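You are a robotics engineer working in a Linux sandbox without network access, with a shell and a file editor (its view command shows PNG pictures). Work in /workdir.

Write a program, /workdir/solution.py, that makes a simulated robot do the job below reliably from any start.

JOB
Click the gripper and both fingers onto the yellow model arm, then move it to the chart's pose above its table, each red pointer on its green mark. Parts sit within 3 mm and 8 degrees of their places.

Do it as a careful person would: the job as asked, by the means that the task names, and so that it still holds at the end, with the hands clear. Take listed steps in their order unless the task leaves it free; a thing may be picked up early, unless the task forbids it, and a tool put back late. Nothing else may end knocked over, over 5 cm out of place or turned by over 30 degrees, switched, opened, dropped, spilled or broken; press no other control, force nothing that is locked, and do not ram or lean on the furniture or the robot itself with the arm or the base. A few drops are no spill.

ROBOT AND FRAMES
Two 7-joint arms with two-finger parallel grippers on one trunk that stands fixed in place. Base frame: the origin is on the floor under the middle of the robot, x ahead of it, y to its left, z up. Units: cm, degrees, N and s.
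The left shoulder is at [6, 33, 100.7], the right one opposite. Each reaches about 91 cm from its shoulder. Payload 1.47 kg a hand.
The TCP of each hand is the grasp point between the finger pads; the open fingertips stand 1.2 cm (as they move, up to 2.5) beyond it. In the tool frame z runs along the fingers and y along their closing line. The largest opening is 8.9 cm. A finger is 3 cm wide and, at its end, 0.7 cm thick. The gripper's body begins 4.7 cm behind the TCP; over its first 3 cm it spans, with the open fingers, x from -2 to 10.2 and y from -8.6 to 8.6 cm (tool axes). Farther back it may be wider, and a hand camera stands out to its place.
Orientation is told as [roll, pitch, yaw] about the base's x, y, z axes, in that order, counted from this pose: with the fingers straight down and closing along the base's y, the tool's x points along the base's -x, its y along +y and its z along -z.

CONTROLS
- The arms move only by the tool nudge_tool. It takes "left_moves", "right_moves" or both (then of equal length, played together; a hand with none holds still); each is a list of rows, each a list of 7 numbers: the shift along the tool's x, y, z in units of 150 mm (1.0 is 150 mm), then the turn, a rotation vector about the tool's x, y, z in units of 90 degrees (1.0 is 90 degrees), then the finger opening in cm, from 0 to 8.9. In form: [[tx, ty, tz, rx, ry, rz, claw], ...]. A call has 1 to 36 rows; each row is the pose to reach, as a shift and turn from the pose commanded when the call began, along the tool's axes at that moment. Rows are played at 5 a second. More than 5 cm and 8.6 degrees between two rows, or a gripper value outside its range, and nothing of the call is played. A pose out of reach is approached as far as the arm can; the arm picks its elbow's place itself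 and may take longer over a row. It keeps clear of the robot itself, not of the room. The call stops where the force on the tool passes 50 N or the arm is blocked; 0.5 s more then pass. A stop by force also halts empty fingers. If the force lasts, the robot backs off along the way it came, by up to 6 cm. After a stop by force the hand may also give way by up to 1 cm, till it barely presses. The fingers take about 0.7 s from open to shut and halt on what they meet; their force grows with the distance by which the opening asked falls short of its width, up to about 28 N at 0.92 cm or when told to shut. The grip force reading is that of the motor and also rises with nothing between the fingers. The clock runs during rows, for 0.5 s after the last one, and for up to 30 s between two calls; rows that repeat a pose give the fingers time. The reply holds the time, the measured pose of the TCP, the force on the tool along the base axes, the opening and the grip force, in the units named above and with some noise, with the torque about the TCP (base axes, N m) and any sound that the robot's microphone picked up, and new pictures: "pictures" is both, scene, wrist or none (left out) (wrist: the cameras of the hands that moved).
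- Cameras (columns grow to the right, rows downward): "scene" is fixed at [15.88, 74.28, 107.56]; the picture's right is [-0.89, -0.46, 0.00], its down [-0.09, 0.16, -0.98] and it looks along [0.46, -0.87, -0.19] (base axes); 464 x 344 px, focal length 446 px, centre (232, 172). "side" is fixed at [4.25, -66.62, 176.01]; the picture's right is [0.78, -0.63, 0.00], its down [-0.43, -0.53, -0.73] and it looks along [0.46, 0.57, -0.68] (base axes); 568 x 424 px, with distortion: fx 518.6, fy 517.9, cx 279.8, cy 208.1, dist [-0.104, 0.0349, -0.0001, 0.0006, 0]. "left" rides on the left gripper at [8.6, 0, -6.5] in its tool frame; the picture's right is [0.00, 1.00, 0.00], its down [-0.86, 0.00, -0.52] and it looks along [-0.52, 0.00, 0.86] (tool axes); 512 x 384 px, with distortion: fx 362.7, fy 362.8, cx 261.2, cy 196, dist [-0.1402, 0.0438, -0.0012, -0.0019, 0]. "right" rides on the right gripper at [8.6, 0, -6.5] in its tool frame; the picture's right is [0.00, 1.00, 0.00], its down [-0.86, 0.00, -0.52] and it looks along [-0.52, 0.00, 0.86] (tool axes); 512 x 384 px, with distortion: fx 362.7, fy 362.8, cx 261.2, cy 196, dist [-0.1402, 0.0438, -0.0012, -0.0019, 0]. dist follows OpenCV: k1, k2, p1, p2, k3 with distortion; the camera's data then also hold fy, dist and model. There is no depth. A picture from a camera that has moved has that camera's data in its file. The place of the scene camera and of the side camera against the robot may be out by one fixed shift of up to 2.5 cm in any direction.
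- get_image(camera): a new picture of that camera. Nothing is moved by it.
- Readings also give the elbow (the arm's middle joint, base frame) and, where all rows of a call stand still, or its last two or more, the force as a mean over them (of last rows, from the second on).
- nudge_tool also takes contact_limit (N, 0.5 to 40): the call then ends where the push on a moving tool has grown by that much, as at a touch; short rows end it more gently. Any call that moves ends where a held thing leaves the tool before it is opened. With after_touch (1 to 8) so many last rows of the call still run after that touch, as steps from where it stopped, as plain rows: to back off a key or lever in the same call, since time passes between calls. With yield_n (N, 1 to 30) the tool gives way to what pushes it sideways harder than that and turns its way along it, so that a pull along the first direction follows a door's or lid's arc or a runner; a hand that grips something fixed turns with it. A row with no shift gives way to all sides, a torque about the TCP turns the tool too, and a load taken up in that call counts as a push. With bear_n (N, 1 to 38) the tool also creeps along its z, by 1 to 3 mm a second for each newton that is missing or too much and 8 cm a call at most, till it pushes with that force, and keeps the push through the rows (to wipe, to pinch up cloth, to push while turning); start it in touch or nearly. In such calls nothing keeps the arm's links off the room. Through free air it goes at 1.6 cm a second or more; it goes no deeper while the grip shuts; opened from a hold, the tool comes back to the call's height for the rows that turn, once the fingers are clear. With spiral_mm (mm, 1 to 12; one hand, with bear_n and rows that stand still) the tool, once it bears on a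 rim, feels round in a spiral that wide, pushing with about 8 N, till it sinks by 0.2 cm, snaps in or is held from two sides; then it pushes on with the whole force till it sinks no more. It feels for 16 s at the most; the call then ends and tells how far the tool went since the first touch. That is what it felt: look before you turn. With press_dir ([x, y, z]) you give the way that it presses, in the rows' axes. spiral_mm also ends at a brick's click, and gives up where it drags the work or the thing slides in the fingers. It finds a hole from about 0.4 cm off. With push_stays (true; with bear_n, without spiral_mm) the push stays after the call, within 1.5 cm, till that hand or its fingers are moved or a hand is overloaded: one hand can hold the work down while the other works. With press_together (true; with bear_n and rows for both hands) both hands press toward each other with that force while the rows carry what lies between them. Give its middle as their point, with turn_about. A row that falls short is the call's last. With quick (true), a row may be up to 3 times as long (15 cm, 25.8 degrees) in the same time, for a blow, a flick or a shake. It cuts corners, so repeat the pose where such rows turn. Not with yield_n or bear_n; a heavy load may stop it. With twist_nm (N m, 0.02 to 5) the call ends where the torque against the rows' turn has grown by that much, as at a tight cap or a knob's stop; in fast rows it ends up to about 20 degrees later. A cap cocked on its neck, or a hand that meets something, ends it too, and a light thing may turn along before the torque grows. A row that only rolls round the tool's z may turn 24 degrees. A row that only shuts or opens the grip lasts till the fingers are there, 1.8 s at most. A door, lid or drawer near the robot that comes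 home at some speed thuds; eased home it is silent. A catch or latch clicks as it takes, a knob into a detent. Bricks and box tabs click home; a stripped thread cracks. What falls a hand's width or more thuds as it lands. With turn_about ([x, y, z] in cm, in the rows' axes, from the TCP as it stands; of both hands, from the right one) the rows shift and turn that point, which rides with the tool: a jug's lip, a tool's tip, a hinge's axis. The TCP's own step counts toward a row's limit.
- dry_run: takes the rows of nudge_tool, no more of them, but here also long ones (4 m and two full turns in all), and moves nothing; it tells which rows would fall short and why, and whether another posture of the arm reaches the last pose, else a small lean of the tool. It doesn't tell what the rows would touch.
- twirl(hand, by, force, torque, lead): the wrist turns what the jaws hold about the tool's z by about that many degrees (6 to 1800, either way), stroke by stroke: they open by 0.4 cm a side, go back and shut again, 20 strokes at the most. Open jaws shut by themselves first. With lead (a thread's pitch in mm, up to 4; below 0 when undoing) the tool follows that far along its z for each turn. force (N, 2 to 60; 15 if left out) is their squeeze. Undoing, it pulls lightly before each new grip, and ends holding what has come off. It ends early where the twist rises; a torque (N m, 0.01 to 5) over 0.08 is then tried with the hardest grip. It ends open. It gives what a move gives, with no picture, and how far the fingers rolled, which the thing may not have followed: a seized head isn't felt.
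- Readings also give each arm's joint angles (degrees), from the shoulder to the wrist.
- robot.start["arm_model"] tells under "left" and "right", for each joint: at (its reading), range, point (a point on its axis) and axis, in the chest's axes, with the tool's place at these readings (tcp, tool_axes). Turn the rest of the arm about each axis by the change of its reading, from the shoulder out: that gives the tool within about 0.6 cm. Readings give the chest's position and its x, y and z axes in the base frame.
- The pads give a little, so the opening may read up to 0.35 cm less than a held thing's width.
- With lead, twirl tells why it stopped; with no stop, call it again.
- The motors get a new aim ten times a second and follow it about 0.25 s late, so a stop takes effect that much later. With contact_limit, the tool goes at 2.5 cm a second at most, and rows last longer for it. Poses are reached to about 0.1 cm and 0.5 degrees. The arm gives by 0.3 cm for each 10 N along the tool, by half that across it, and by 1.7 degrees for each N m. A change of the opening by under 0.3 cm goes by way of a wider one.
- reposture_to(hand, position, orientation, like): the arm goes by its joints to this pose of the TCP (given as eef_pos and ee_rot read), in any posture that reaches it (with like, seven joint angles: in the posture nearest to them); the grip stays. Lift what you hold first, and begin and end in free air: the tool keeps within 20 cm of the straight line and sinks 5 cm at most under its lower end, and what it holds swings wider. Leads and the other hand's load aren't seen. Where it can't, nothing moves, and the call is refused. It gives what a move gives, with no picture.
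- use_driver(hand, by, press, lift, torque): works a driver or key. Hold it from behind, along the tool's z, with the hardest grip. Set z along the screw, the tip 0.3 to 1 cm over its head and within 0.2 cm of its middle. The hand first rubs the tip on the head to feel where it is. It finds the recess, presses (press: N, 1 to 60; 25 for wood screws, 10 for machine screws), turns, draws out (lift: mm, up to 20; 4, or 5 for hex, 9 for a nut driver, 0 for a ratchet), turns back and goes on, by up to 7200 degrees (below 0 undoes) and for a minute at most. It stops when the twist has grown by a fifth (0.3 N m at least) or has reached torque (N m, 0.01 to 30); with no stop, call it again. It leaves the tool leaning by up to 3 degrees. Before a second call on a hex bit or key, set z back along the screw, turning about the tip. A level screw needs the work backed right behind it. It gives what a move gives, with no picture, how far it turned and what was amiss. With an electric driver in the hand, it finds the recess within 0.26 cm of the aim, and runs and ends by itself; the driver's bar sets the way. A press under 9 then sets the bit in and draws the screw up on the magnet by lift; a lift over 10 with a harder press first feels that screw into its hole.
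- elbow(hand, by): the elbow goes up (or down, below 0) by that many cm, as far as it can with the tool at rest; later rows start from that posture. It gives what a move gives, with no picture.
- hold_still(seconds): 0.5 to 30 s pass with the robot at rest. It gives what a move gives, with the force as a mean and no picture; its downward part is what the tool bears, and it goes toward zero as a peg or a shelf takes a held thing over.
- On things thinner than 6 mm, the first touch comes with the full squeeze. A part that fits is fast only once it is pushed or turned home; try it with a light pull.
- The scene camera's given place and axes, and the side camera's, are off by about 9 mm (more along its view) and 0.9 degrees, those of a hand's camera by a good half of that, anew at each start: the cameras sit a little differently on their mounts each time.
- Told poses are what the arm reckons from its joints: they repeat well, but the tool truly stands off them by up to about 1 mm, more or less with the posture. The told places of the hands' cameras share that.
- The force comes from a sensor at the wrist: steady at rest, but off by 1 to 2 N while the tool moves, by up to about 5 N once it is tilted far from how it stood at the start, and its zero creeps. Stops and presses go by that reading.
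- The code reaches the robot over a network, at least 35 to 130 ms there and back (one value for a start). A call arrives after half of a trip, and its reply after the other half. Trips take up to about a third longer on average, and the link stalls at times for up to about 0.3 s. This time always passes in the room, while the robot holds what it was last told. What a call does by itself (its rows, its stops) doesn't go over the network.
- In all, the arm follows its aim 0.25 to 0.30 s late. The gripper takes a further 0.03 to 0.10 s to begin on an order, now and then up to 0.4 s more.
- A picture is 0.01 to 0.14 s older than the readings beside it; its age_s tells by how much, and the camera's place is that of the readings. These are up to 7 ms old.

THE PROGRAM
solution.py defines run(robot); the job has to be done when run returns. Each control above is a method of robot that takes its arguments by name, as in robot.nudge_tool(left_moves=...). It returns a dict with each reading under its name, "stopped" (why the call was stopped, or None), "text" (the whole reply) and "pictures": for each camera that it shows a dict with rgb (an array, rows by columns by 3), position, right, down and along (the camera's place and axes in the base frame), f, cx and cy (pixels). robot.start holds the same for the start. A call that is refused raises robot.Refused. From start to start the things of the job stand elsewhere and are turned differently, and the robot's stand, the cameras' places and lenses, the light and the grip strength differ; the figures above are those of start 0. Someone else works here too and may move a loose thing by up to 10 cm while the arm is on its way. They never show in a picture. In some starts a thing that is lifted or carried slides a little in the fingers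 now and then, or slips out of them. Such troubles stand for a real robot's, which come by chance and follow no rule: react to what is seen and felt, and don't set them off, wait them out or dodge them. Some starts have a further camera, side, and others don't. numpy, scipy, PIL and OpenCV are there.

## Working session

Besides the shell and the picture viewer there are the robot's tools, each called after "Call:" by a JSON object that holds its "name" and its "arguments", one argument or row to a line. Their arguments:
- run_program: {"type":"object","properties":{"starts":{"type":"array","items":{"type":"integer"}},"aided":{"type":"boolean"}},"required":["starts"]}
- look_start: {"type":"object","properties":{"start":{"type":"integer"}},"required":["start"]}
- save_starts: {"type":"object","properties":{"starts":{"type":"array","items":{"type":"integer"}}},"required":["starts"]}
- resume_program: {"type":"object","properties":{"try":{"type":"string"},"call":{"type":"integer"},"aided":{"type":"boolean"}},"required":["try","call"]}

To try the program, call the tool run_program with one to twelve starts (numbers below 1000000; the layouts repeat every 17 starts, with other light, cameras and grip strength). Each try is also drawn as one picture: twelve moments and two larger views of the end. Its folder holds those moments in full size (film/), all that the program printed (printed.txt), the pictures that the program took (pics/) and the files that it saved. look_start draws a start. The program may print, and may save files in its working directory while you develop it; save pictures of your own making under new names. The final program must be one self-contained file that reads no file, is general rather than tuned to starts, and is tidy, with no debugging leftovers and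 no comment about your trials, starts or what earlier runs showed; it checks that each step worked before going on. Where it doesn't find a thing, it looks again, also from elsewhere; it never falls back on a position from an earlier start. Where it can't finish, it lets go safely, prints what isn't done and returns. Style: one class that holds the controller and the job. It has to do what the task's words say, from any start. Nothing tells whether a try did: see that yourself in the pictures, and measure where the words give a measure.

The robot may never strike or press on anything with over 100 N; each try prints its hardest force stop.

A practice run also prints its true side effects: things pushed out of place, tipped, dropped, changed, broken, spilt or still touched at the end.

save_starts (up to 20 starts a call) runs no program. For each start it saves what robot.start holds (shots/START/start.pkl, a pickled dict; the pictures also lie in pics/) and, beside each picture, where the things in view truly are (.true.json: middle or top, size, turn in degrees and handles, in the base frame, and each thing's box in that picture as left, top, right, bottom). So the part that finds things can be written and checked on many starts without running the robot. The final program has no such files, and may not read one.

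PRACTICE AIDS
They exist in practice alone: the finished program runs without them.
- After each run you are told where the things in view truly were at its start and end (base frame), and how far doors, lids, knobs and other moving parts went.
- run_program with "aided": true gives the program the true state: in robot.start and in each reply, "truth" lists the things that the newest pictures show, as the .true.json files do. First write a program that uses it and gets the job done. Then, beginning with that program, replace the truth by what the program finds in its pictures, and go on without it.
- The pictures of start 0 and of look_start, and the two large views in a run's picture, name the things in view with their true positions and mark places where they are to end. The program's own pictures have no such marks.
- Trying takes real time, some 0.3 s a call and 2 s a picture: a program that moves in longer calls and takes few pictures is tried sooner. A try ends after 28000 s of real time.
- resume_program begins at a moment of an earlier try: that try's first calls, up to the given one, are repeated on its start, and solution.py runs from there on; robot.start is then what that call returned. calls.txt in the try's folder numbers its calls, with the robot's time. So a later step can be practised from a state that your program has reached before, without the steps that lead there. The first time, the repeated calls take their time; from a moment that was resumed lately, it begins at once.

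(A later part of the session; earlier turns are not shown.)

```bash
cd /workdir/dev; sed -n 1,420p src/z_job.py
```

```text
class ModelArmJob:
    """Drives the robot and does the job: look, mount the three parts, pose the model arm, check."""

    def __init__(self, robot):
        self.robot = robot
        self.reply = robot.start
        self.chains = {hand: make_chain(robot.start, hand) for hand in HANDS}
        self.aim = {hand: self.tool(hand) for hand in HANDS}
        self.claw = {hand: min(8.9, robot.start[hand + "_width"]) for hand in HANDS}
        self.lens = {hand: inv(self.tool(hand)) @ make_view(robot.start["pictures"][hand]).told for hand in HANDS}
        self.mounts = {hand: np.eye(4) for hand in HANDS}
        self.parking = {hand: parking_posture(self.chains[hand], self.posture(hand)) for hand in HANDS}
        self.random = np.random.default_rng(0)
        self.clouds = {}
        self.table = TABLE
        self.bare = np.zeros(MAP.shape[:2], bool)
        self.heights = room_heights(self.bare, 25.0, 0.0)
        self.kit = None
        self.joints = PARKED.copy()
        self.goal = np.full(5, np.nan)
        self.posed = False
        self.in_doubt = False
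        self.model_views = []
        self.failed_grasps = []
        self.mirages = []
        self.vain_searches = 0
        self.loose = []
        self.held = None
        self.seated = [False] * len(PARTS)

    # ------------------------------------------------------------------------ the job

    def run(self):
        try:
            self.take_stock(self.survey(self.find_kit()))
            self.read_goal()
            for _ in range(3):
                self.mount_parts()
                self.pose_arm(self.goal)
                self.posed = self.check()
                if self.posed:
                    break
        except (RuntimeError, self.robot.Refused) as trouble:
            print("Stopped:", trouble)
        self.leave()
        missing = [f"the {kind.name} is not mounted" for (kind, _), there in zip(PARTS, self.seated) if not there]
        missing += ["the model arm is not confirmed in the chart's pose"] * (not self.posed)
        print("Not done: " + "; ".join(missing) if missing else "Done: parts mounted, all pointers on their marks.")

    def mount_parts(self):
        for _ in range(14):
            if self.in_doubt:
                self.inspect()
            if all(self.seated):
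                return
            if np.abs(self.joints - PARKED).max() > 12:
                self.pose_arm(PARKED)
            self.mount_next()
        if not all(self.seated):
            raise RuntimeError("a part could not be mounted")

    def leave(self):
        """Sets down whatever is held and takes both hands away."""
        try:
            if self.held:
                self.put_down()
            for hand in HANDS:
                self.park(hand)
        except (RuntimeError, self.robot.Refused) as trouble:
            print("The hands are not parked:", trouble)

    # ------------------------------------------------------------------------ readings and plain moves

    def tool(self, hand):
        spin = Rotation.from_euler("xyz", self.reply[hand + "_ee_rot"], degrees=True).as_matrix()
        return frame(self.reply[hand + "_eef_pos"], spin) @ FINGERS_DOWN

    def posture(self, hand):
        return np.array(self.reply[hand + "_joint angles"], float)

    def width(self, hand):
        return self.reply[hand + "_width"]

    def heard(self, sound):
        return any(line.startswith("heard") and sound in line for line in self.reply["text"].splitlines())

    def note(self, hand, reply, aim):
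        """Takes in a move's reply; tells whether the move went through."""
        self.reply = reply
        through = not (reply["stopped"] or "out of reach" in reply["text"] or "leant on" in reply["text"])
        self.aim[hand] = aim if through else self.tool(hand)
        self.in_doubt |= "leant on" in reply["text"] or any(self.heard(sound) for sound in ("pop", "click", "thud"))
        return through

    def move(self, hand, poses, step=2.0, angle=5.0, rest=0, **options):
        """Moves the tool through the poses on straight lines; tells whether it got there."""
        rows = interpolate([self.aim[hand], *poses], step, angle)[1:]
        rows += rows[-1:] * rest
        while rows:
            batch, rows = rows[:36], rows[36:]
            moves = [[*(difference(self.aim[hand], pose) / ([15] * 3 + [90] * 3)).tolist(), float(self.claw[hand])]
                     for pose in batch]
            if not self.note(hand, self.robot.nudge_tool(**{hand + "_moves": moves}, **options), batch[-1]):
                return False
        return True

    def set_claw(self, hand, opening):
        if abs(opening - self.claw[hand]) > 0.01:
            self.claw[hand] = opening
            self.move(hand, [self.aim[hand]], rest=2)

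    def grip(self, hand, width):
        """Shuts the fingers; tells whether they hold something that wide."""
        self.set_claw(hand, 0.0)
        return -0.35 < self.width(hand) - width < 0.3

    # ------------------------------------------------------------------------ keeping clear of things

    def part_pose(self, index, joints=None):
        return link_frames(self.kit, self.joints if joints is None else joints)[4] @ PARTS[index][1]

    def model_solids(self, joints=None):
        """The model arm with the parts that are on it."""
        solids = kit_solids(self.kit, self.joints if joints is None else joints)
        for index in np.flatnonzero(self.seated):
            solids += placed(self.part_pose(index, joints), PARTS[index][0].solids)
        return solids

    def obstacles(self, joints=None, without=None):
        if self.kit is None:
            return []
        solids = self.model_solids(joints) + placed(self.kit @ shift(z=-GROUND_SPARE), [BOARD])
        for thing in self.loose:
            solids += placed(thing.pose, thing.kind.solids) if thing is not without else []
        return solids

    def cloud(self, opening, load):
        """Points on the hand and on what it holds, each with the distance that it is to keep."""
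        key = round(opening, 1)
        if key not in self.clouds:
            solids = hand_solids(key)
            tips = surface(solids[:2] + [solids[8], solids[13]], 0.5)
            rest = surface(solids[2:8] + solids[9:13] + solids[14:], 1.2)
            self.clouds[key] = np.r_[tips, rest], np.r_[np.zeros(len(tips)), np.full(len(rest), 0.45)]
        points, radii = self.clouds[key]
        if load:
            extra = surface(load, 0.7)
            return np.r_[points, extra], np.r_[radii, np.zeros(len(extra))]
        return points, radii

    def room_for(self, points, radii, solids):
        """The least clearance in each row of points, counted up to 3 cm."""
        room = points[..., 2] - self.table + GROUND_SPARE - on_map(self.heights, points) - radii
        radii = np.broadcast_to(radii, room.shape)
        lows, highs = (points - radii[..., None]).min(-2) - 3, (points + radii[..., None]).max(-2) + 3
        for s in solids:
            span = np.abs(s.pose[:3, :3]) @ s.half
            near = ((s.pose[:3, 3] + span > lows) & (s.pose[:3, 3] - span < highs)).all(-1)
            if near.any():
                room[near] = np.minimum(room[near], distance(points[near], [s]) - radii[near])
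        return np.minimum(room.min(-1), 3.0)

    def hand_room(self, tools, opening, solids, load=None):
        points, radii = self.cloud(opening, load)
        return self.room_for(apply(np.asarray(tools), points), radii, solids)

    def arm_room(self, hand, postures, solids, other_posture):
        """Clearance of the arm's links from the room, from the other arm and from the robot's own columns."""
        balls, other = arm_balls(self.chains[hand], postures), arm_balls(self.chains[OTHER[hand]], other_posture)[0]
        columns = [self.chains[side].points[0] - drop * Z for side in HANDS for drop in (8, 16, 24)]

        def apart(mine, centres, radii):
            return (np.linalg.norm(balls[:, mine, None] - centres, axis=-1) - BALL_RADII[mine, None] - radii).min((1, 2))

        outer = (BALL_LINKS >= 2) & (BALL_LINKS < 7)
        return np.min([self.room_for(balls[:, outer], BALL_RADII[outer], solids),
                       apart(BALL_LINKS >= 2, other, BALL_RADII + 1.5), apart(BALL_LINKS >= 4, columns, 7.0),
                       apart(BALL_LINKS >= 5, balls[:, None, BALL_LINKS < 2], BALL_RADII[BALL_LINKS < 2])], axis=0)

    def choose(self, options, extra=None, enough=3):
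        """The options (hand, path, cost) whose paths an arm can follow, the best first, each with its posture.

        extra gives an option's further cost, such as that of the steps after it.
        """
        options, solids, found = sorted(options, key=lambda option: option.cost), self.obstacles(), []
        for first in range(0, len(options), 16):
            batch = options[first:first + 16]
            if len(found) >= enough and batch[0].cost + 1.0 > min(option.total for option in found):
                break
            for hand in HANDS:
                mine, chain = [option for option in batch if option.hand == hand], self.chains[hand]
                if not mine:
                    continue
                solved = solve_postures(chain, np.array([option.path[0] for option in mine]), self.posture(hand))
                for option, postures, costs in zip(mine, *solved):
                    postures = postures[np.isfinite(costs)]
                    if not len(postures):
                        continue
                    trails, costs = follow(chain, postures, interpolate(option.path, 4.0, 10.0))
                    room = self.arm_room(hand, trails, solids, self.parking[OTHER[hand]]).reshape(len(postures), -1).min(1)
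                    costs += np.abs(postures - self.posture(hand)).max(1) / 200 + np.where(room > 1.0, 2 - room / 1.5, np.inf)
                    option.posture, option.total = postures[costs.argmin()], option.cost + costs.min()
                    if extra and np.isfinite(option.total):
                        option.total += extra(option)
                    if np.isfinite(option.total):
                        found.append(option)
        return sorted(found, key=lambda option: option.total)

    def route(self, hand, goal):
        """Corner postures of a clear way through joint space, or None."""
        chain, start, solids = self.chains[hand], self.posture(hand), self.obstacles()
        load = placed(self.held.grip, self.held.kind.solids) if self.held and self.held.hand == hand else None

        def room(postures):
            return np.minimum(self.hand_room(tool_poses(chain, postures), self.width(hand), solids, load),
                              self.arm_room(hand, postures, solids, self.posture(OTHER[hand])))

        ends = np.array([start, goal])
        end_tools, end_room = tool_poses(chain, ends), room(ends)
        nearest = end_tools[:, 0, 3].min()

        def clear(corners, spread=0):
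            """Whether the way keeps its distances, and keeps a load well over the table."""
            for step in (12.0, 1.5):
                postures = straight(corners, step)
                places = tool_poses(chain, postures)[:, :3, 3]
                from_ends = np.linalg.norm(places[:, None] - end_tools[:, :3, 3], axis=-1)
                if (room(postures) < np.minimum(2.0, (end_room - 0.1 + 0.12 * from_ends).min(1))).any():
                    return False
                if load and places[:, 0].min() < nearest - 2 - min(spread / 2, max(0, nearest - self.kit[0, 3] + 18)):
                    return False
            return True

        def eased(spread):
            """Both end postures with the tool raised and drawn back."""
            moved = end_tools.copy()
            moved[:, :3, 3] += self.random.uniform(0, spread, (2, 1)) * (Z - 0.7 * end_tools[:, :3, 2])
            moved[:, :3, 3] += self.random.normal(0, spread / 4, (2, 3)) - spread / 5 * X
            postures = ends
            for _ in range(6):
                postures = np.clip(postures + joint_step(chain, postures, moved, 0.01)[0], chain.low + 12, chain.high - 12)
            return postures

        if clear(ends):
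            return ends
        for spread in (6, 10, 14, 18, 24, 30):
            tries = []
            for _ in range(12):
                a, b = eased(spread)
                between = (a + b) / 2 + self.random.normal(0, spread, 7) + [0, -spread, 0, 0, 0, 0, 0]
                between = np.clip(between, chain.low + 12, chain.high - 12)
                tries += [[start, a, goal], [start, b, goal], [start, a, b, goal], [start, a, between, b, goal]]
            for corners in sorted(tries, key=lambda corners: len(straight(corners))):
                if clear(corners, spread):
                    return np.array(corners)
        return None

    def travel(self, hand, posture, goal):
        """Takes the arm by its joints, along a clear way, to that posture at the goal pose."""
        corners = self.route(hand, posture)
        if corners is None:
            return False
        behind, ahead = corners[0], list(corners[1:])
        while ahead:
            pose = tool_poses(self.chains[hand], ahead[0])[0] if ahead[1:] else goal
            stride = np.abs(ahead[0] - behind).max()
            reply = self.reposture(hand, ahead[0], pose) if stride < 70 else None
            if reply is None and stride > 10:
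                ahead.insert(0, (behind + ahead[0]) / 2)
            elif reply is None or not self.note(hand, reply, pose) or self.lost():
                return False
            else:
                behind = ahead.pop(0)
        return True

    def reposture(self, hand, posture, pose):
        try:
            return self.robot.reposture_to(hand=hand, position=pose[:3, 3].tolist(), like=posture.tolist(),
                                           orientation=[float(a) for a in roll_pitch_yaw(pose @ FINGERS_DOWN)])
        except self.robot.Refused:
            return None

    def park(self, hand):
        posture = self.parking[hand]
        for _ in range(4):
            if np.abs(self.posture(hand) - posture).max() < 12:
                return
            if self.travel(hand, posture, tool_poses(self.chains[hand], posture)[0]):
                return
        raise RuntimeError(f"the {hand} arm found no way to its parking place")

    def reach(self, choices):
        """Takes a hand to the start of the first choice that it can get to, and gives that choice."""
        for choice in choices[:6]:
            self.park(OTHER[choice.hand])
            if self.travel(choice.hand, choice.posture, choice.path[0]):
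                return choice
            if self.lost():
                break
        return None

    # ------------------------------------------------------------------------ looking

    def picture(self, hand):
        """Lets the hand come to rest and takes a picture with its camera."""
        self.move(hand, [self.aim[hand]])
        view = make_view(self.robot.get_image(camera=hand)["pictures"][hand], hand, self.tool(hand), self.width(hand))
        view.pose = view.told @ self.mounts[hand]
        return view

    def look(self, eye, target, hands=HANDS, liked_roll=None):
        """A picture of the target from that place, or from the nearest one that a hand can get to."""
        options = []
        for hand in hands:
            busy = 0.0 if np.abs(self.posture(hand) - self.parking[hand]).max() > 12 else 0.7
            for move in (0 * X, -5 * X, 5 * Z, 5 * Z - 8 * X, 8 * Z + 6 * X):
                along = unit(np.subtract(target, eye + move))
                down = unit(np.cross(along, Y))
                camera = frame(eye + move, np.column_stack([np.cross(down, along), down, along]))
                rolls = np.arange(-180, 180, 30)
                poses = [camera @ turn(Z, -roll - (liked_roll or 0)) @ turn(X, -5) @ inv(self.lens[hand] @ self.mounts[hand])
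                         for roll in rolls]
                options += [SimpleNamespace(hand=hand, path=[pose], cost=busy + np.linalg.norm(move) / 3
                                            + abs(roll) / (150 if liked_roll is None else 30))
                            for pose, roll, room in zip(poses, rolls, self.hand_room(poses, 8.9, self.obstacles()))
                            if room > 1.5]
        choice = self.reach(self.choose(options))
        if not choice:
            return []
        self.set_claw(choice.hand, 8.9)
        return [self.picture(choice.hand)]

    def find_kit(self):
        """Finds the pegboard that the model arm stands on; gives the view that showed it."""
        views = [make_view(self.robot.start["pictures"][hand], hand, self.tool(hand), self.width(hand)) for hand in HANDS]
        for hand in HANDS:
            self.move(hand, [shift(z=max(0.0, 112 - self.tool(hand)[2, 3])) @ self.aim[hand]], step=3.0)
        places = [(30, 14), (30, -12), (22, -35), (22, 38), (42, 10)]
        while True:
            for view in views:
                covered = silhouette(view, own_fingers(view), 6)
                lattice = hole_lattice(dark_dots(view, TABLE + 1, (20, -60), (90, 60), covered))
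                kit, score = match_board(view, *lattice, covered) if lattice else (None, 0)
                if score > 0.35:
                    self.kit = kit
                    self.map_room([view])
                    return view
            if not places:
                raise RuntimeError("the model arm's board was not found")
            x, y = places.pop(0)
            views = self.look(np.array([x - 4, y, 120]), (x + 20, y * 0.7, TABLE), liked_roll=0)

    def sweep(self):
        """Views of the board and of the table round it, from both hands."""
        views = []
        for hand, stations in SURVEY.items():
            for eye, target, roll in stations:
                new = self.look(apply(self.kit, eye), apply(self.kit, target), [hand], roll)
                self.map_room(new)
                views += new
        return views

    def survey(self, first_view):
        """Sweeps the table, and calibrates the hands' cameras on the board's holes."""
        views = self.sweep()
        for whole_board in (True, False):
            sightings = [(view, *holes) for view in [first_view, *views] for holes in [board_holes(view, self.kit, self.joints)]
                         if holes and (not whole_board or (np.ptp(holes[0], axis=0)[:2] / PITCH > np.add(HOLES, -1.5)).all())]
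            if any(sum(view.hand == hand for view, _, _ in sightings) < 2 - whole_board for hand in HANDS):
                raise RuntimeError("the board was not seen well enough")
            self.kit, self.mounts = calibrate(sightings, self.kit)
            for view in [first_view, *views]:
                view.pose = view.told @ self.mounts[view.hand]
        self.table = self.kit[2, 3] - 1
        self.bare[:] = False
        self.map_room([first_view, *views])
        return views

    def map_room(self, views):
        self.bare |= distance(MAP + 0.5 * Z, placed(self.kit, [BOARD])) < 1.5
        for view in views:
            self.bare |= bare_table(view, self.kit, self.joints)
        self.heights = room_heights(self.bare, self.kit[0, 3] - 18, self.kit[1, 3] + 18)

    # ------------------------------------------------------------------------ keeping track of the loose things

    def known(self, kind):
        return [thing for thing in self.loose if thing.kind is kind]

    def unaccounted(self, kind):
        """How many things of that kind are neither mounted, held nor known on the table."""
        known = [thing.kind for thing in self.loose + [self.held] if thing]
        known += [part for (part, _), there in zip(PARTS, self.seated) if there]
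        return (2 if kind is FINGER else 1) - sum(other is kind for other in known)

    def spot(self, views, kind, rest, low, high):
        """Things of that kind and rest that the views show between the corners, the clearest first."""
        solids, found = self.obstacles(), []
        board = apply(self.kit @ BOARD.pose, outline(BOARD, 1.0)[0])[:, :2]
        levels = [(low, high, self.table), (np.maximum(low, board.min(0)), np.minimum(high, board.max(0)), self.table + 1)]
        for merit, pose in sorted((guess for a, b, level in levels if (b > a).all()
                                   for guess in guesses(views, kind, rest, a, b, level)), key=lambda guess: -guess[0]):
            ring = middle(kind, pose) + outline(cylinder(np.eye(4), kind.solids[0].half.max() + 1.8, 1), 0.7)[0]
            free = distance(surface(placed(pose, kind.solids[:1]), 0.5), solids).min() > -0.3
            on_table = on_map(self.bare, ring).mean()
            if len(found) < 6 and merit > 0.26 and free and on_table > 0.52:
                pose, share = settle(views, kind, pose, solids)
                merit += share + on_table / 3 - sum(0.25 for place in self.mirages if gap(place, pose)[0] < 1)
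                if share > 0.3 and merit > 0.85 and stands_out(views, kind, pose, solids):
                    found.append(SimpleNamespace(kind=kind, pose=pose, merit=merit))
        return found

    def take_stock(self, views, place=None):
        """Adds the things that are unaccounted for, as far as the views show them (near that place)."""
        low, high = (place[:2] - 15, place[:2] + 15) if place is not None else self.kit[:2, 3] + [[-30, -52], [24, 26]]
        for view in views:
            view.covered = silhouette(view, own_fingers(view) + self.model_solids()[len(FIXTURE):], 2)
        for kind in (GRIPPER, STAND, FINGER):
```

```bash
cd /workdir/dev; sed -n 420,785p src/z_job.py
```

```text
        for kind in (GRIPPER, STAND, FINGER):
            if self.unaccounted(kind) > 0:
                found = [thing for rest in kind.rests[:3] for thing in self.spot(views, kind, rest, low, high)]
                for thing in sorted(found, key=lambda thing: -thing.merit):
                    free = distance(surface(placed(thing.pose, kind.solids[:1]), 0.5), self.obstacles()).min() > -0.3
                    if self.unaccounted(kind) > 0 and free:
                        self.loose.append(thing)

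    def search_near(self, place):
        """Looks at that place of the table from three sides for whatever is unaccounted for."""
        target = np.array([*place[:2], self.table])
        views = [view for side in ((-16, 0, 30), (-5, 15, 30), (-5, -15, 30)) for view in self.look(target + side, target)]
        self.map_room(views)
        self.forget_moved(views)
        self.take_stock(views, target)

    def forget_moved(self, views):
        """Forgets the things that the views should show and don't; gives the places where they were."""
        places = []
        for thing in list(self.loose):
            others = self.obstacles(without=thing)
            corners = surface(placed(thing.pose, thing.kind.solids[:1]), 1.0)
            showing = [view for view, row in zip(views, colours_at(views, corners, others)) if np.isfinite(row).mean() > 0.8]
            if showing and not refine(showing, thing.kind, thing.pose, others)[1] > 0.25:
                self.loose = [other for other in self.loose if other is not thing]
                places.append(thing.pose[:3, 3])
        return places

    def find_again(self, kind):
        """Sweeps the table anew, then looks closer all round the kit; tells whether a thing of that kind was found."""
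        views = self.sweep()
        self.forget_moved(views)
        self.take_stock(views)
        places = [(6, 12), (8, -12), (-20, 14), (-20, -12), (-14, -38), (4, -36)]
        while places and not self.known(kind):
            self.search_near(apply(self.kit, (*places.pop(0), 0)))
        return bool(self.known(kind))

    # ------------------------------------------------------------------------ picking up and setting down

    def pick_options(self, thing, floor, aside=None):
        """Ways to take the thing from the table with the pads above that plane of its own frame."""
        kind, others, options = thing.kind, self.obstacles(without=thing), []
        ground = (thing.pose[2, :3], lowest(drawn(kind, thing.pose)) + 0.2 - thing.pose[2, 3])
        for grasp in grasps(kind, [ground, floor], aside):
            tool = thing.pose @ grasp.pose
            lean = np.degrees(np.arccos(np.clip(-tool[2, 2], -1, 1)))
            if lean > 62 or abs(tool[2, 1]) > 0.1:
                continue
            for spare in (2.2, 1.2):
                room = self.hand_room([tool @ shift(z=-back) for back in (0, 1, 2, 3.5, 5, 7, 9)], grasp.width + spare, others)
                if room.min() > 0.3:
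                    cost = grasp.cost + (lean / 40) ** 2 + (2.2 - spare) + 1.5 * max(0, 1.0 - room[1:].min())
                    cost += sum(4 for failed in self.failed_grasps if np.less(gap(failed, tool), (1, 10)).all())
                    options += [SimpleNamespace(hand=hand, path=[tool @ shift(z=-9), tool], cost=cost + 0.2 * grasp.width,
                                                thing=thing, grasp=grasp, opening=grasp.width + spare) for hand in HANDS]
                    break
        return options

    def pick(self, choices):
        """Takes up a thing as one of the choices says, with a close look before each step toward it."""
        choice = self.reach(choices)
        if not choice:
            return False
        hand, thing, views = choice.hand, choice.thing, []
        self.set_claw(hand, choice.opening)
        others, expected = self.obstacles(without=thing), thing.pose
        for back in (3.0, 0.0):
            views.append(self.picture(hand))
            thing.pose, share = refine(views, thing.kind, thing.pose, others, (0.15, 0.15, 0.05, 4), (7, 4, 2.5, 1.5))
            far, turned = gap(expected, thing.pose)
            still = refine(views[-1:], thing.kind, thing.pose, others, (0.02, 0.02, 0.02, 1), (2,))[1]
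            if still < 0.25 or far > 0.7 or turned > 15:
                self.mirages.append(expected)
                break
            if not self.move(hand, [thing.pose @ choice.grasp.pose @ shift(z=-back)], step=0.5, contact_limit=6):
                break
        else:
            if self.grip(hand, choice.grasp.width):
                self.loose = [other for other in self.loose if other is not thing]
                self.held = SimpleNamespace(hand=hand, kind=thing.kind, grip=inv(self.tool(hand)) @ thing.pose,
                                            width=self.width(hand), opening=choice.opening)
                self.move(hand, [shift(z=0.8) @ self.aim[hand], shift(z=0.8) @ self.aim[hand] @ shift(z=-7)], step=1.0)
                return True
            self.mirages += [expected] * (self.width(hand) < 0.5)
            self.set_claw(hand, choice.opening)
        self.move(hand, [choice.path[0]], step=1.0)
        self.failed_grasps.append(choice.path[1])
        self.loose = [other for other in self.loose if other is not thing]
        self.search_near(expected[:3, 3])
        return False

    def lost(self):
        return self.held is not None and abs(self.width(self.held.hand) - self.held.width) > 0.5

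    def release(self, away):
        """Opens the hand and draws it back."""
        hand, opening, self.held = self.held.hand, self.held.opening, None
        self.set_claw(hand, opening)
        self.move(hand, [self.aim[hand] @ shift(z=-away)], step=1.0)

    def recover(self):
        """After a part has left the fingers: looks for it under the hand."""
        place = self.tool(self.held.hand)[:3, 3]
        self.release(0.0)
        self.search_near(place)

    def put_down(self):
        """Sets the held part on a free spot of the table, resting as handily as the grip allows."""
        held, solids, options = self.held, self.obstacles(), []
        spots = apply(self.kit, [(x, y, -1) for x in (-20, -12, -4) for y in (-6, -14, 2, -28, 10)])
        for rank, rest in enumerate(held.kind.rests):
            for roll in range(0, 360, 90):
                pose = resting(held.kind, rest @ turn(Z, roll))
                tool = pose @ inv(held.grip)
                if tool[2, 2] > -0.45 or lowest(placed(tool, pad_solids(held.opening))) < 0.05:
                    continue
                for spot in spots[distance(spots + Z, solids) > 4.5][:4]:
                    for yaw in range(0, 360, 45):
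                        end = shift(*spot) @ turn(Z, yaw) @ tool
                        path = [shift(z=5) @ end, end, end @ shift(z=-6)]
                        if self.hand_room(path, held.opening, solids).min() > 0.25:
                            options.append(SimpleNamespace(hand=held.hand, path=path, cost=2 * rank + 1 + tool[2, 2]))
        choice = None if self.lost() else self.reach(self.choose(options))
        if self.lost():
            return self.recover()
        if not choice:
            raise RuntimeError(f"no place was found to set the {held.kind.name} down")
        self.move(held.hand, [shift(z=-0.6) @ choice.path[1]], step=0.2, contact_limit=3)
        self.release(6.0)
        self.search_near(choice.path[1][:3, 3])

    # ------------------------------------------------------------------------ mounting the parts

    def seat_options(self, hand, kind, grip, width):
        """Ways to bring a part that is held like that onto a free seat."""
        solids, options = self.obstacles(), []
        for index, (part, _) in enumerate(PARTS):
            for k in range(kind.symmetry * (part is kind and not self.seated[index])):
                spin = turn(Z, 360 / kind.symmetry * k)
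                seat = self.part_pose(index) @ spin
                path = [seat @ shift(z=3) @ inv(grip), seat @ inv(grip), seat @ inv(grip) @ shift(z=-3.5)]
                room = min(self.hand_room(interpolate(path[:2], 1.0), width, solids).min(),
                           self.hand_room(interpolate(path[1:], 1.0), width + 1.2, solids).min())
                if room > 0.2:
                    options.append(SimpleNamespace(hand=hand, path=path, cost=0.8 * index, index=index, spin=spin))
        return options

    def mount_next(self):
        """One attempt to fetch a part that is still loose and to seat it."""
        kind = PARTS[self.seated.index(False)][0]
        if not self.known(kind) and not self.find_again(kind):
            self.in_doubt, self.vain_searches = True, self.vain_searches + 1
            if self.vain_searches > 1:
                raise RuntimeError(f"the {kind.name} was not found")
            return
        things, costs = self.known(kind), {}

        def seating(option):
            grip = inv(option.grasp.pose)
            key = (option.hand, option.grasp.width, *np.round(grip[:3, 2:], 1).ravel())
            if key not in costs:
                choices = self.choose(self.seat_options(option.hand, kind, grip, option.grasp.width))
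                costs[key] = choices[0].total if choices else np.inf
            return costs[key]

        for thing in sorted(things, key=lambda thing: np.linalg.norm(thing.pose[:2, 3] - self.kit[:2, 3])):
            choices = self.choose(self.pick_options(thing, (Z, 0.5)), seating)
            if choices:
                return self.pick(choices) and self.seat()
        self.shift_part(things)

    def shift_part(self, things):
        """Turns a part over, or moves it into the open, where no grip on it leads to its seat."""
        kind = things[0].kind
        for rest, aside in [(rest, aside) for aside in (None, -1.25, 1.25) for rest in kind.rests]:
            options = []
            for thing, roll in [(thing, roll) for thing in things for roll in range(0, 360, 90)]:
                pose = resting(kind, rest @ turn(Z, roll))
                options += [option for option in self.pick_options(thing, (pose[2, :3], 0.3 - pose[2, 3]), aside)
                            if (pose @ option.grasp.pose)[2, 2] < -0.55]
            choices = self.choose(options)
            if choices:
                return self.pick(choices) and self.put_down()
        raise RuntimeError(f"the {kind.name} cannot be gripped where it is")

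    def measure_grip(self, view):
        """Updates where the part sits between the pads, in which it may have slid down or turned."""
        held, down = self.held, -view.tool[2, :3] * (X + Z)

        def slid(grip, step, degrees):
            centre = shift(*middle(held.kind, grip))
            return shift(*step) @ centre @ turn(Y, degrees) @ inv(centre) @ grip

        def fitted(start, spread):
            values, shares = fit_edges([view], lambda v: drawn(held.kind, view.tool @ slid(start, v[:3], v[3])),
                                       spread, (), (4, 2.5, 1.5))
            return np.nan_to_num(shares[0]), slid(start, values[:3], values[3])

        share, near = fitted(held.grip, (0.04, 0.04, 0.04, 0.7))
        better, far = max((fitted(slid(held.grip, way * down, degrees), (0.1, 0.04, 0.1, 3))
                           for way in np.arange(0.1, 1.3, 0.2) for degrees in (-10, 0, 10)), key=lambda fit: fit[0])
        held.grip = far if better > share + 0.13 else near

    def measure_seat(self, view, index):
        """The seat's pose as this view has it, or None where the view shows that it isn't there."""
        others = self.obstacles() + placed(view.tool @ self.held.grip, self.held.kind.solids)

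        def frames(v):
            return link_frames(shift(*v[:3]) @ self.kit, self.joints + [0, 0, 0, v[3], v[4]])

        def head(v):
            wrist, flange = frames(v)[3:]
            if index == 0:
                return placed(wrist, LINKS[3][:1]) + placed(flange, LINKS[4])
            return drawn(GRIPPER, flange)

        values, shares = fit_edges([view], head, (0.08, 0.08, 0.05, 0.5, 1.0), others, (8, 5, 3, 2, 1.5))
        return None if shares[0] < 0.33 else frames(values)[4] @ PARTS[index][1]

    def seat(self):
        """Carries the held part to its seat and presses it home, feeling round the seat if it doesn't go in."""
        held, hand = self.held, self.held.hand
        choice = None if self.lost() else self.reach(self.choose(self.seat_options(hand, held.kind, held.grip, held.width)))
        for aside in FEELING if choice else []:
            view = self.picture(hand)
            if self.lost():
                break
            self.measure_grip(view)
            seat = self.measure_seat(view, choice.index)
            if seat is None:
                self.in_doubt = True
                break
            across = view.tool[:3, 1]
            home = shift(*aside[0] * unit(np.cross(seat[:3, 2], across)) + aside[1] * across) @ seat @ choice.spin

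            def tool_at(height):
                return home @ shift(z=height) @ inv(held.grip)

            self.move(hand, [tool_at(1.3)], step=0.5, rest=1, contact_limit=5)
            self.move(hand, [tool_at(-0.2)], step=0.1, contact_limit=6)
            snapped = self.heard("snap")
            if not snapped and not self.lost() and (inv(home) @ self.tool(hand) @ held.grip)[2, 3] < 0.45:
                self.move(hand, [tool_at(-0.6)], step=0.08, contact_limit=12)
                snapped = self.heard("snap")
            if snapped:
                self.release(3.5)
                self.seated[choice.index] = True
                self.in_doubt |= (self.parts_seen([self.picture(hand)])[self.seated] < 0.35).any()
                return
            self.move(hand, [tool_at(3.0)], step=0.7)
        self.put_down()

    # ------------------------------------------------------------------------ measuring and posing the model arm

    def parts_seen(self, views):
        """For each part, the share of its edges that the views show at its seat."""
        model, every = kit_solids(self.kit, self.joints), set(range(len(PARTS)))

        def flange(v):
            return shift(*v[:3]) @ link_frames(self.kit, self.joints)[4] @ turn(Z, v[3])

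        def parts(pose, indices):
            return [s for index in indices for s in drawn(PARTS[index][0], pose @ PARTS[index][1])]

        head = flange(fit_edges(views, lambda v: placed(flange(v), LINKS[4][:1]) + parts(flange(v), np.flatnonzero(self.seated)),
                                (0.1, 0.1, 0.07, 1.5), model[:-2], (10, 6, 4, 2.5, 1.5))[0])
        return np.array([mean_share(fit_edges(views, lambda v: parts(head @ shift(*v), [index]), (0.04,) * 3,
                                              model[:-1] + parts(head, every - {index}), (3, 2, 1.5))[1]) for index in every])

    def measure_joints(self, views):
        """Fits the model arm's joints to the views, trying each one far and wide where there is doubt."""
        def fitted(joints, first=0, reaches=(6, 4, 2.5, 1.5, 1.5)):
            skipped = len(FIXTURE) + sum(map(len, LINKS[:first]))
            values, shares = fit_edges(views, lambda v: self.model_solids(joints + v)[skipped:],
                                       np.where(np.arange(5) < first, 0.3, (3, 3, 3, 5, 5)), self.model_solids(joints)[:skipped], reaches)
            return joints + values, np.nan_to_num(mean_share(shares))

        joints, share = fitted(self.joints)
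        if self.in_doubt or share < 0.45:
            for link in range(4 + self.seated[0]):
                fits = [(*fitted(joints + turned * np.eye(5)[link], link, (4, 2)), turned) for turned in range(-42, 43, 7)]
                joints = max(fits, key=lambda fit: fit[1] - 0.02 * bool(fit[2]))[0]
            joints, share = fitted(joints)
        if share < 0.3:
            raise RuntimeError("the model arm is not seen where it should be")
        self.joints = joints

    def inspect(self, number=2):
        """Views the model arm from its dials' side, measures its joints and sees which parts are on it."""
        turret, views = link_frames(self.kit, self.joints)[0], []
        centre = apply(inv(turret), np.mean([link_frames(self.kit, self.joints)[k][:3, 3] for k in (1, 2, 4)], axis=0))
        for side in [(-26, 12, 16), (-27, -10, 13), (-18, 20, 22), (-20, 0, 26)]:
            views += self.look(apply(turret, centre + side), apply(turret, centre)) if len(views) < number else []
        for _ in range(2):
            self.measure_joints(views)
            before, shares = self.seated, self.parts_seen(views)
            there = (shares > 0.5) | (before & ~(shares < 0.3))
            self.seated = (there & there[0]).tolist()
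            if self.seated == before:
                break
        self.model_views, self.in_doubt = views, False
        return views

    def read_goal(self):
        """Takes the pose to reach from the green marks on the dials."""
        for number in (2, 4):
            turns = green_marks(self.inspect(number), self.kit, self.joints, self.obstacles())
            self.goal = np.where(np.isfinite(self.goal), self.goal, DETENT * np.round((self.joints + turns) / DETENT))
            if np.isfinite(self.goal).all():
                return
        raise RuntimeError("the green marks were not all seen")

    def turn_joints(self, goal, link):
        """Grips that link and leads it along while the joints go to the goal; tells whether there was a way to."""
        start, options = self.joints, []
        steps = [start + (goal - start) * share for share in np.linspace(0, 1, int(np.abs(goal - start).max() / 4) + 2)]
        heads = np.array([apply(link_frames(self.kit, joints)[4], [(0, 0, 0), (0, 0, 4)]) for joints in steps])
        if self.room_for(heads, 3.0, []).min() < 0:
            return False
        for hold in link_holds(link):
            tools = [link_frames(self.kit, joints)[link] @ hold.pose for joints in steps]
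            way_in, way_out = ([tool @ shift(z=-back) for back in (4, 2.5, 1.2, 0)] for tool in (tools[0], tools[-1]))
            rooms = [self.hand_room(way, hold.width + 2, self.obstacles(joints)).min()
                     for way, joints in ((way_in, start), (way_out, goal))]
            rooms += [self.hand_room([tool], hold.width + 1, self.obstacles(joints))[0]
                      for tool, joints in list(zip(tools, steps))[::4]]
            if min(rooms) > 0.25:
                options += [SimpleNamespace(hand=hand, path=[way_in[0], *tools[::3], tools[-1], way_out[0]], cost=hold.cost,
                                            tools=tools, width=hold.width) for hand in HANDS]
        choice = self.reach(self.choose(options))
        if not choice:
            return False
        hand = choice.hand
        self.set_claw(hand, choice.width + 2)
        if self.move(hand, choice.tools[:1], step=0.5, contact_limit=6) and self.grip(hand, choice.width):
            self.move(hand, choice.tools[1:], rest=2, contact_limit=25)
            self.joints = steps[int(np.argmin([sum(np.divide(gap(tool, self.tool(hand)), (1, 5))) for tool in choice.tools]))]
        self.set_claw(hand, choice.width + 2)
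        self.move(hand, [self.aim[hand] @ shift(z=-4)], step=1.0)
        return True

    def pose_arm(self, goal):
        """Twists the flange by the gripper, then leads the other four joints by the wrist's housing.

        Where no hand can follow the wrist all the way round, the turret is swung the rest of it by the forearm.
        """
        for _ in range(3):
            if abs(goal[4] - self.joints[4]) > 3 and self.seated[0]:
                self.turn_joints(np.r_[self.joints[:4], goal[4]], 4)
            if np.abs(goal - self.joints)[1:4].max() > 3:
                for turret in np.linspace(goal[0], PARKED[0], 3):
                    if self.turn_joints(np.r_[turret, goal[1:4], self.joints[4]], 3):
                        break
            if abs(goal[0] - self.joints[0]) > 3 >= np.abs(goal - self.joints)[1:4].max():
                self.turn_joints(np.r_[goal[0], self.joints[1:]], 2)
            self.inspect()
            if np.abs(goal - self.joints)[:4 + self.seated[0]].max() <= 3:
                return

    def check(self):
        """Whether the latest views show all parts in place and every pointer on its mark."""
        turns = green_marks(self.model_views, self.kit, self.joints, self.obstacles())
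        if not np.isfinite(turns).all():
            turns = green_marks(self.inspect(4), self.kit, self.joints, self.obstacles())
        return all(self.seated) and np.abs(self.goal - self.joints).max() <= 4 and not (np.abs(turns) > 12).any()
```

```bash
cd /workdir/dev; cat src/a_head.py src/b_geom.py src/c_shapes.py
```

```text
from functools import lru_cache
from types import SimpleNamespace

import cv2
import numpy as np
from scipy.optimize import least_squares
from scipy.spatial import cKDTree
from scipy.spatial.transform import Rotation

X, Y, Z = np.eye(3)
HANDS = ("left", "right")
OTHER = {"left": "right", "right": "left"}


# ---------------------------------------------------------------------------- poses and solids

def unit(v):
    return np.asarray(v, float) / np.linalg.norm(v, axis=-1, keepdims=True)


def frame(origin=(0, 0, 0), axes=np.eye(3)):
    pose = np.eye(4)
    pose[:3, :3], pose[:3, 3] = axes, origin
    return pose


def shift(x=0.0, y=0.0, z=0.0):
    return frame((x, y, z))


def turn(axis, degrees):
    return frame(axes=Rotation.from_rotvec(np.radians(degrees) * np.asarray(axis)).as_matrix())


def small_move(step):
    """The pose for a shift (cm) and a rotation vector (degrees)."""
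    return frame(step[:3], Rotation.from_rotvec(np.radians(step[3:6])).as_matrix())


def inv(pose):
    return np.linalg.inv(pose)


def apply(pose, points):
    return np.asarray(points, float) @ np.swapaxes(pose[..., :3, :3], -1, -2) + (
        pose[:3, 3] if pose.ndim == 2 else pose[..., None, :3, 3])


def difference(a, b):
    """Shift (cm) and rotation vector (degrees) from pose a to pose b, in the axes of a."""
    step = inv(a) @ b
    return np.r_[step[:3, 3], np.degrees(Rotation.from_matrix(step[:3, :3]).as_rotvec())]


def gap(a, b):
    step = difference(a, b)
    return np.linalg.norm(step[:3]), np.linalg.norm(step[3:])


def roll_pitch_yaw(pose):
    yaw = np.degrees(np.arctan2(pose[1, 0], pose[0, 0]))
    rest = turn(Z, -yaw) @ pose
    return [np.degrees(np.arctan2(-rest[1, 2], rest[1, 1])), np.degrees(np.arctan2(-rest[2, 0], rest[0, 0])), yaw]


def interpolate(poses, step=2.0, angle=5.0):
    """The poses with enough others between them."""
    out = [poses[0]]
    for a, b in zip(poses, poses[1:]):
        far, turned = gap(a, b)
        count = int(max(1, np.ceil(far / step - 1e-6), np.ceil(turned / angle - 1e-6)))
        out += [a @ small_move(difference(a, b) * k / count) for k in range(1, count + 1)]
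    return out


def solid(pose, size, radius=0.0):
    """A box whose edges along z are rounded; this also gives cylinders and links."""
    return SimpleNamespace(pose=pose, half=np.asarray(size, float) / 2, radius=radius)


def cylinder(pose, radius, length):
    return solid(pose, (2 * radius, 2 * radius, length), radius)


def bar(a, b, width, depth):
    """A bar with round ends from a to b, both in the y-z plane; its depth lies along x."""
    along = unit(np.subtract(b, a))
    pose = frame(np.add(a, b) / 2, np.column_stack([along, np.cross(X, along), X]))
    return solid(pose, (np.linalg.norm(np.subtract(b, a)) + width, width, depth), width / 2)


def placed(pose, solids):
    return [solid(pose @ s.pose, 2 * s.half, s.radius) for s in solids]


def distance(points, solids):
    """Signed distance of each point to the nearest solid."""
    points = np.asarray(points, np.float32)
    nearest = np.full(points.shape[:-1], 1e3, np.float32)
    for s in solids:
        pose = s.pose.astype(np.float32)
        d = np.abs((points - pose[:3, 3]) @ pose[:3, :3]) - (s.half - s.radius * (X + Y)).astype(np.float32)
        x, y, z = d[..., 0], d[..., 1], d[..., 2]
        flat = np.hypot(np.maximum(x, 0), np.maximum(y, 0)) + np.minimum(np.maximum(x, y), 0) - np.float32(s.radius)
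        full = np.hypot(np.maximum(flat, 0), np.maximum(z, 0)) + np.minimum(np.maximum(flat, z), 0)
        np.minimum(nearest, full, out=nearest)
    return nearest


def hidden(eye, points, solids, spare=0.05):
    """Whether a solid lies on the line of sight from the eye to each point."""
    points = np.asarray(points, float)
    blocked = np.zeros(len(points), bool)
    end = 1 - spare / np.linalg.norm(points - eye, axis=1)
    for s in solids:
        start = (eye - s.pose[:3, 3]) @ s.pose[:3, :3]
        ray = (points - eye) @ s.pose[:3, :3] + 1e-12
        one, other = (-s.half - start) / ray, (s.half - start) / ray
        enter = np.maximum(np.minimum(one, other).max(1), 0)
        leave = np.minimum(np.maximum(one, other).min(1), end)
        hit = np.flatnonzero((enter < leave) & ~blocked)
        if s.radius > 0.35 and len(hit):
            share = enter[hit, None] + (leave - enter)[hit, None] * np.linspace(0.05, 0.95, 9)
            inside = distance(eye + share[..., None] * (points[hit] - eye)[:, None], [s])
            hit = hit[inside.min(1) < -0.01]
        blocked[hit] = True
    return blocked


def outline(s, spacing):
    """Points round the solid's cross-section, with their outward normals."""
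    return rounded_rectangle(*(s.half[:2] - s.radius), s.radius, spacing)


@lru_cache(maxsize=None)
def rounded_rectangle(a, b, r, spacing):
    points, normals = [], []
    for k, (reach, side) in enumerate([(a, b), (b, a), (a, b), (b, a)]):
        out = turn(Z, 90 * k)[:3, 0]
        along = np.cross(Z, out)
        count = int(np.ceil(2 * side / spacing - 1e-6))
        for t in (np.arange(count) + 0.5) / max(count, 1):
            points.append(out * (reach + r) + along * side * (2 * t - 1))
            normals.append(out)
        count = int(round(r * np.pi / 2 / spacing))
        for t in (np.arange(count) + 0.5) / max(count, 1) * np.pi / 2:
            normals.append(out * np.cos(t) + along * np.sin(t))
            points.append(out * reach + along * side + r * normals[-1])
    return np.array(points), np.array(normals)


def contours(solids, eye, spacing):
    """Points on the edges and silhouettes that the solids turn toward the eye, with the edges' directions."""
    points, directions = [], []
    for s in solids:
        local = (eye - s.pose[:3, 3]) @ s.pose[:3, :3]
        rim, normals = outline(s, spacing)
        facing = ((local - rim) * normals).sum(1) > 0
        lines = []
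        for end in (-1, 1):
            shown = facing | (end * local[2] > s.half[2])
            lines.append((rim[shown] + end * s.half[2] * Z, np.cross(Z, normals[shown])))
        count = int(np.ceil(2 * s.half[2] / spacing))
        heights = ((np.arange(count) + 0.5) * 2 / count - 1)[:, None] * s.half[2] * Z
        for quadrant in np.array([[1, 1], [-1, 1], [-1, -1], [1, -1]]):
            corner = quadrant * (s.half[:2] - s.radius)
            away = local[:2] - corner
            if s.radius == 0:
                feet = [corner] if (away * quadrant > 0).any() else []
            else:
                swing = np.arccos(min(1.0, s.radius / (np.linalg.norm(away) + 1e-9)))
                outs = [np.array([np.cos(a), np.sin(a)]) for a in np.arctan2(away[1], away[0]) + [-swing, swing]]
                feet = [corner + s.radius * out for out in outs if (out * quadrant > 0).all()]
            lines += [(heights + [*foot, 0], np.tile(Z, (count, 1))) for foot in feet]
        points += [apply(s.pose, line) for line, _ in lines]
        directions += [along @ s.pose[:3, :3].T for _, along in lines]
    return np.concatenate(points), np.concatenate(directions)


def surface(solids, spacing):
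    """Points spread over the solids' surfaces, corners included."""
    clouds = []
    for s in solids:
        grid = np.meshgrid(*[np.linspace(-h, h, int(np.ceil(2 * h / spacing)) + 1) for h in s.half])
        points = np.stack(grid, -1).reshape(-1, 3)
        points = points[(np.abs(points) > s.half - 1e-6).any(1)]
        core = np.clip(points[:, :2], s.radius - s.half[:2], s.half[:2] - s.radius)
        beyond = np.linalg.norm(points[:, :2] - core, axis=1, keepdims=True)
        points[:, :2] = core + (points[:, :2] - core) * np.minimum(1, s.radius / np.maximum(beyond, 1e-9))
        clouds.append(apply(s.pose, points))
    cloud = np.concatenate(clouds)
    return cloud[distance(cloud, solids) > -0.1]


# ---------------------------------------------------------------------------- the robot's hand

def fingertip(opening):
    """How far the fingertips stand beyond the TCP."""
    return np.sqrt(5.5 ** 2 - (opening / 2 - 0.9) ** 2) - 3.0


def pad_solids(opening):
    return [solid(shift(0, side * (opening / 2 + 0.34), fingertip(opening) - 2), (3.0, 0.68, 4.0)) for side in (-1, 1)]


def hand_solids(opening):
    """The gripper with its camera, in the tool frame."""
    half, tip = opening / 2, fingertip(opening)
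    swing = np.arcsin((half - 0.9) / 5.5) + 0.5
    solids = pad_solids(opening) + [
        solid(shift(z=-6.85), (6.0, 10.2, 4.3), 1.2),
        solid(shift(z=-12), (7.5, 10.0, 6.0), 2.5),
        cylinder(shift(z=-19), 4.0, 8.0),
        solid(shift(-4.3, 0, -10), (2.8, 3.2, 3.8)),
        solid(shift(9.2, 0, -8.2) @ turn(Y, -31), (2.7, 2.7, 2.7)),
        solid(shift(5.9, 0, -10.8) @ turn(Y, -33), (5.6, 1.2, 1.2))]
    for side in (-1, 1):
        joint = (0, side * (half + 1.1), tip - 4.3)
        knuckle = (0, side * (3.5 + 4.7 * np.sin(swing)), -9.1 + 4.7 * np.cos(swing))
        solids += [solid(shift(0, side * (half + 0.95), tip - 2.7), (1.7, 0.7, 3.4)),
                   bar(joint, (0, side * 2.0, -7.6), 1.5, 2.9),
                   bar(joint, (0, side * (half + 2.6), tip - 6.1), 1.7, 1.5),
                   bar((0, side * (half + 2.6), tip - 6.1), knuckle, 1.3, 1.4),
                   bar(knuckle, (0, side * 3.5, -9.1), 1.3, 1.4)]
    return solids


# ---------------------------------------------------------------------------- the teaching kit
# The kit's frame lies on the board's top, on the turret's axis; the arm's joint axes run along its x at turret 0.

PITCH = 1.275
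HOLES = (14, 21)
FIRST_HOLE = np.array([-12.98, -19.93, 0.0])
BOARD = solid(shift(-4.7, -7.2, -0.5), (19, 28, 1))
PARKED = np.array([30.0, -60.0, 120.0, -60.0, 0.0])
DETENT = 30.0
SIDEWAYS = turn(Y, 90)


def link_frames(kit, joints):
    """Frames of the turret, boom, forearm, wrist and flange."""
    turret = kit @ turn(Z, joints[0])
    boom = turret @ shift(z=8.5) @ turn(X, joints[1])
    forearm = boom @ shift(z=12) @ turn(X, joints[2])
    wrist = forearm @ shift(z=12) @ turn(X, joints[3])
    flange = wrist @ shift(-1, 0, 3.4) @ turn(Z, joints[4])
    return [turret, boom, forearm, wrist, flange]


FIXTURE = [
    cylinder(shift(z=1.7), 4.3, 3.4),
    solid(turn(Z, -30) @ shift(-1, -18, 1.05), (7.4, 2.8, 2.1)),
    cylinder(turn(Z, -30) @ shift(-1, -18, 3.8), 0.45, 3.6)]
LINKS = [
    [cylinder(shift(z=4.2), 3.05, 1.4), solid(shift(1.45, 0, 6.5), (2.3, 4.0, 4.0)),
     cylinder(shift(1.45, 0, 8.5) @ SIDEWAYS, 2.3, 2.3)],
    [bar((-1, 0, -0.2), (-1, 0, 11.8), 4.2, 2.4), cylinder(shift(-2.35, 0, 0) @ SIDEWAYS, 1.7, 0.3),
     cylinder(shift(-2.35, 0, 12) @ SIDEWAYS, 1.5, 0.3)],
    [bar((1.35, 0, -0.23), (1.35, 0, 11.77), 3.35, 2.2), cylinder(shift(-2.35, 0, 12) @ SIDEWAYS, 1.2, 0.3)],
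    [cylinder(shift(-1, 0, 0) @ SIDEWAYS, 1.5, 2.4), cylinder(shift(-1, 0, 1.7), 1.15, 1.4)],
    [cylinder(shift(z=-0.5), 1.7, 1.0), solid(shift(z=0.35), (0.95, 1.64, 0.7))]]


# Each joint's dial: the link that bears its red pointer, the dial's middle and axis, and the way from there to
# the pointer. The joint's angle grows as the green mark's angle about that axis shrinks.
DIALS = [(0, (0, 0, 3.42), Z, (0, -3.7, 0)), (1, (-2.52, 0, 0), X, (0, 0, 1.25)), (1, (-2.52, 0, 12), -X, (0, 0, -1.1)),
         (3, (-2.52, 0, 0), X, (0, 0, 0.88)), (3, (-1, 0, 2.9), -Z, (-1.72, 0, 0))]


def kit_solids(kit, joints):
    solids = placed(kit, FIXTURE)
    for pose, link in zip(link_frames(kit, joints), LINKS):
        solids += placed(pose, link)
    return solids


# Each loose thing: its solids, the marks on them, how often it looks the same in a turn about its z, and the ways
# in which it can rest, from the handiest on. A part's origin is the point that comes to lie on its seat.
FINGER_SEATS = [shift(0, side * 1.3, 2.5) for side in (-1, 1)]
GRIPPER = SimpleNamespace(
    name="gripper", solids=[solid(shift(z=1.25), (2.6, 4.8, 2.5), 0.3)],
    marks=[cylinder(seat, 0.34, 0.02) for seat in FINGER_SEATS],
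    symmetry=2, rests=[np.eye(4), turn(Y, 90), turn(X, 90), turn(Y, 180)])
FINGER = SimpleNamespace(
    name="finger", solids=[solid(shift(z=1.42), (1.2, 1.2, 2.84)), cylinder(shift(z=-0.4), 0.3, 0.8)],
    marks=[solid(shift(z=2.99), (0.82, 0.82, 0.02))],
    symmetry=4, rests=[np.eye(4), turn(X, 90), turn(X, 180)])
FINGER_LENGTHWISE = solid(shift(z=1.1), (1.1, 1.1, 3.8))
STAND = SimpleNamespace(
    name="parts block", solids=[solid(shift(z=0.9), (4.8, 9.0, 1.8))], marks=[], symmetry=2, rests=[np.eye(4)])
PARTS = [(GRIPPER, np.eye(4))] + [(FINGER, seat) for seat in FINGER_SEATS]
# Where to try a seat, one after the other: so far along the pads, and so far across them.
FEELING = [(0, 0), (0, 0), (0.13, 0), (-0.13, 0), (0.06, 0.12), (-0.06, -0.12), (-0.06, 0.12), (0.06, -0.12),
           (0.26, 0), (-0.26, 0), (0.39, 0), (-0.39, 0)]


def drawn(kind, pose):
    return placed(pose, kind.solids + kind.marks)


def middle(kind, pose):
    return apply(pose, kind.solids[0].pose[:3, 3])


def lowest(solids):
    return min(s.pose[2, 3] - np.abs(s.pose[2, :3]) @ s.half for s in solids)


def resting(kind, rest):
    """The thing's pose when it rests that way with its body over the origin."""
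    return shift(*-middle(kind, rest)[:2], -lowest(drawn(kind, rest))) @ rest


def grasps(kind, floors, aside=None):
    """Ways to grip the thing with the pads above the floors, which are planes (normal, height) in its frame.

    With aside, the pads are set off from the thing's middle by that much, for a grip at their edge.
    """
    side, depth = (v.ravel() for v in np.meshgrid(aside or np.arange(-1.5, 1.51, 0.1), np.arange(-1.2, 1.51, 0.1)))
    found = []
    for closing in (X, -X, Y, -Y, Z, -Z):
        body = FINGER_LENGTHWISE if kind is FINGER and closing[2] else kind.solids[0]
        half, centre = body.half, body.pose[:3, 3]
        width = 2 * abs(closing @ half)
        face = (np.indices((9, 9, 9)).reshape(3, -1).T - 4) / 4.5 * half
        face = face[abs(face @ closing) < 1e-6]
        for tilt in range(0, 360, 15):
            approach = turn(closing, tilt)[:3, :3] @ np.roll(abs(closing), 1)
            across = np.cross(closing, approach)
            tips = centre + side[:, None] * across + depth[:, None] * approach
            allowed = depth + abs(approach) @ half < 3.9
            for normal, height in floors:
                dip = 1.5 * abs(normal @ across) + (width / 2 + 0.7) * abs(normal @ closing) + 4 * max(0, normal @ approach)
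                allowed &= tips @ normal - dip >= height
            bearing = (np.clip(0.5 + (1.5 - abs(face @ across - side[:, None])) / 0.3, 0, 1)
                       * np.clip(0.5 + (depth[:, None] - face @ approach) / 0.3, 0, 1)).mean(1)
            area = np.where(allowed, bearing * 8 * half.prod() / width, 0)
            best = np.argmax(area - 0.15 * abs(side) - 0.1 * depth)
            if area[best] > (0.55 if aside else 0.85):
                pose = frame(tips[best] - fingertip(width) * approach, np.column_stack([across, closing, approach]))
                found.append(SimpleNamespace(pose=pose, width=width, cost=max(0.0, 2.6 - area[best])))
    return found


def link_holds(link):
    """Ways to grip the model's forearm (2), the housing of its wrist (3) or the gripper on its flange (4)."""
    if link == 2:
        return [SimpleNamespace(pose=shift(1.35, 0, 7.5) @ turn(X, 90 + lean) @ turn(Z, spin) @ shift(z=0.3 - fingertip(2.2)),
                                width=2.2, cost=abs(lean) / 30) for spin in (-90, 90) for lean in (0, -25, 25)]
    if link == 3:
        return [SimpleNamespace(pose=turn(X, roll) @ SIDEWAYS @ turn(Z, spin) @ turn(Y, lean)
                                @ shift(z=-0.1 - fingertip(3.0) - 1.5 * abs(np.sin(np.radians(lean)))),
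                                width=3.0, cost=abs(roll) / 15 + abs(lean) / 10)
                for spin in (0, 180) for roll in (0, -15, 15) for lean in (0, -20, 20)]
    return [SimpleNamespace(pose=hold.pose, width=hold.width, cost=hold.cost + 1 + hold.pose[2, 2])
            for hold in grasps(GRIPPER, [(Z, 0.5)]) if hold.width < 3]
```

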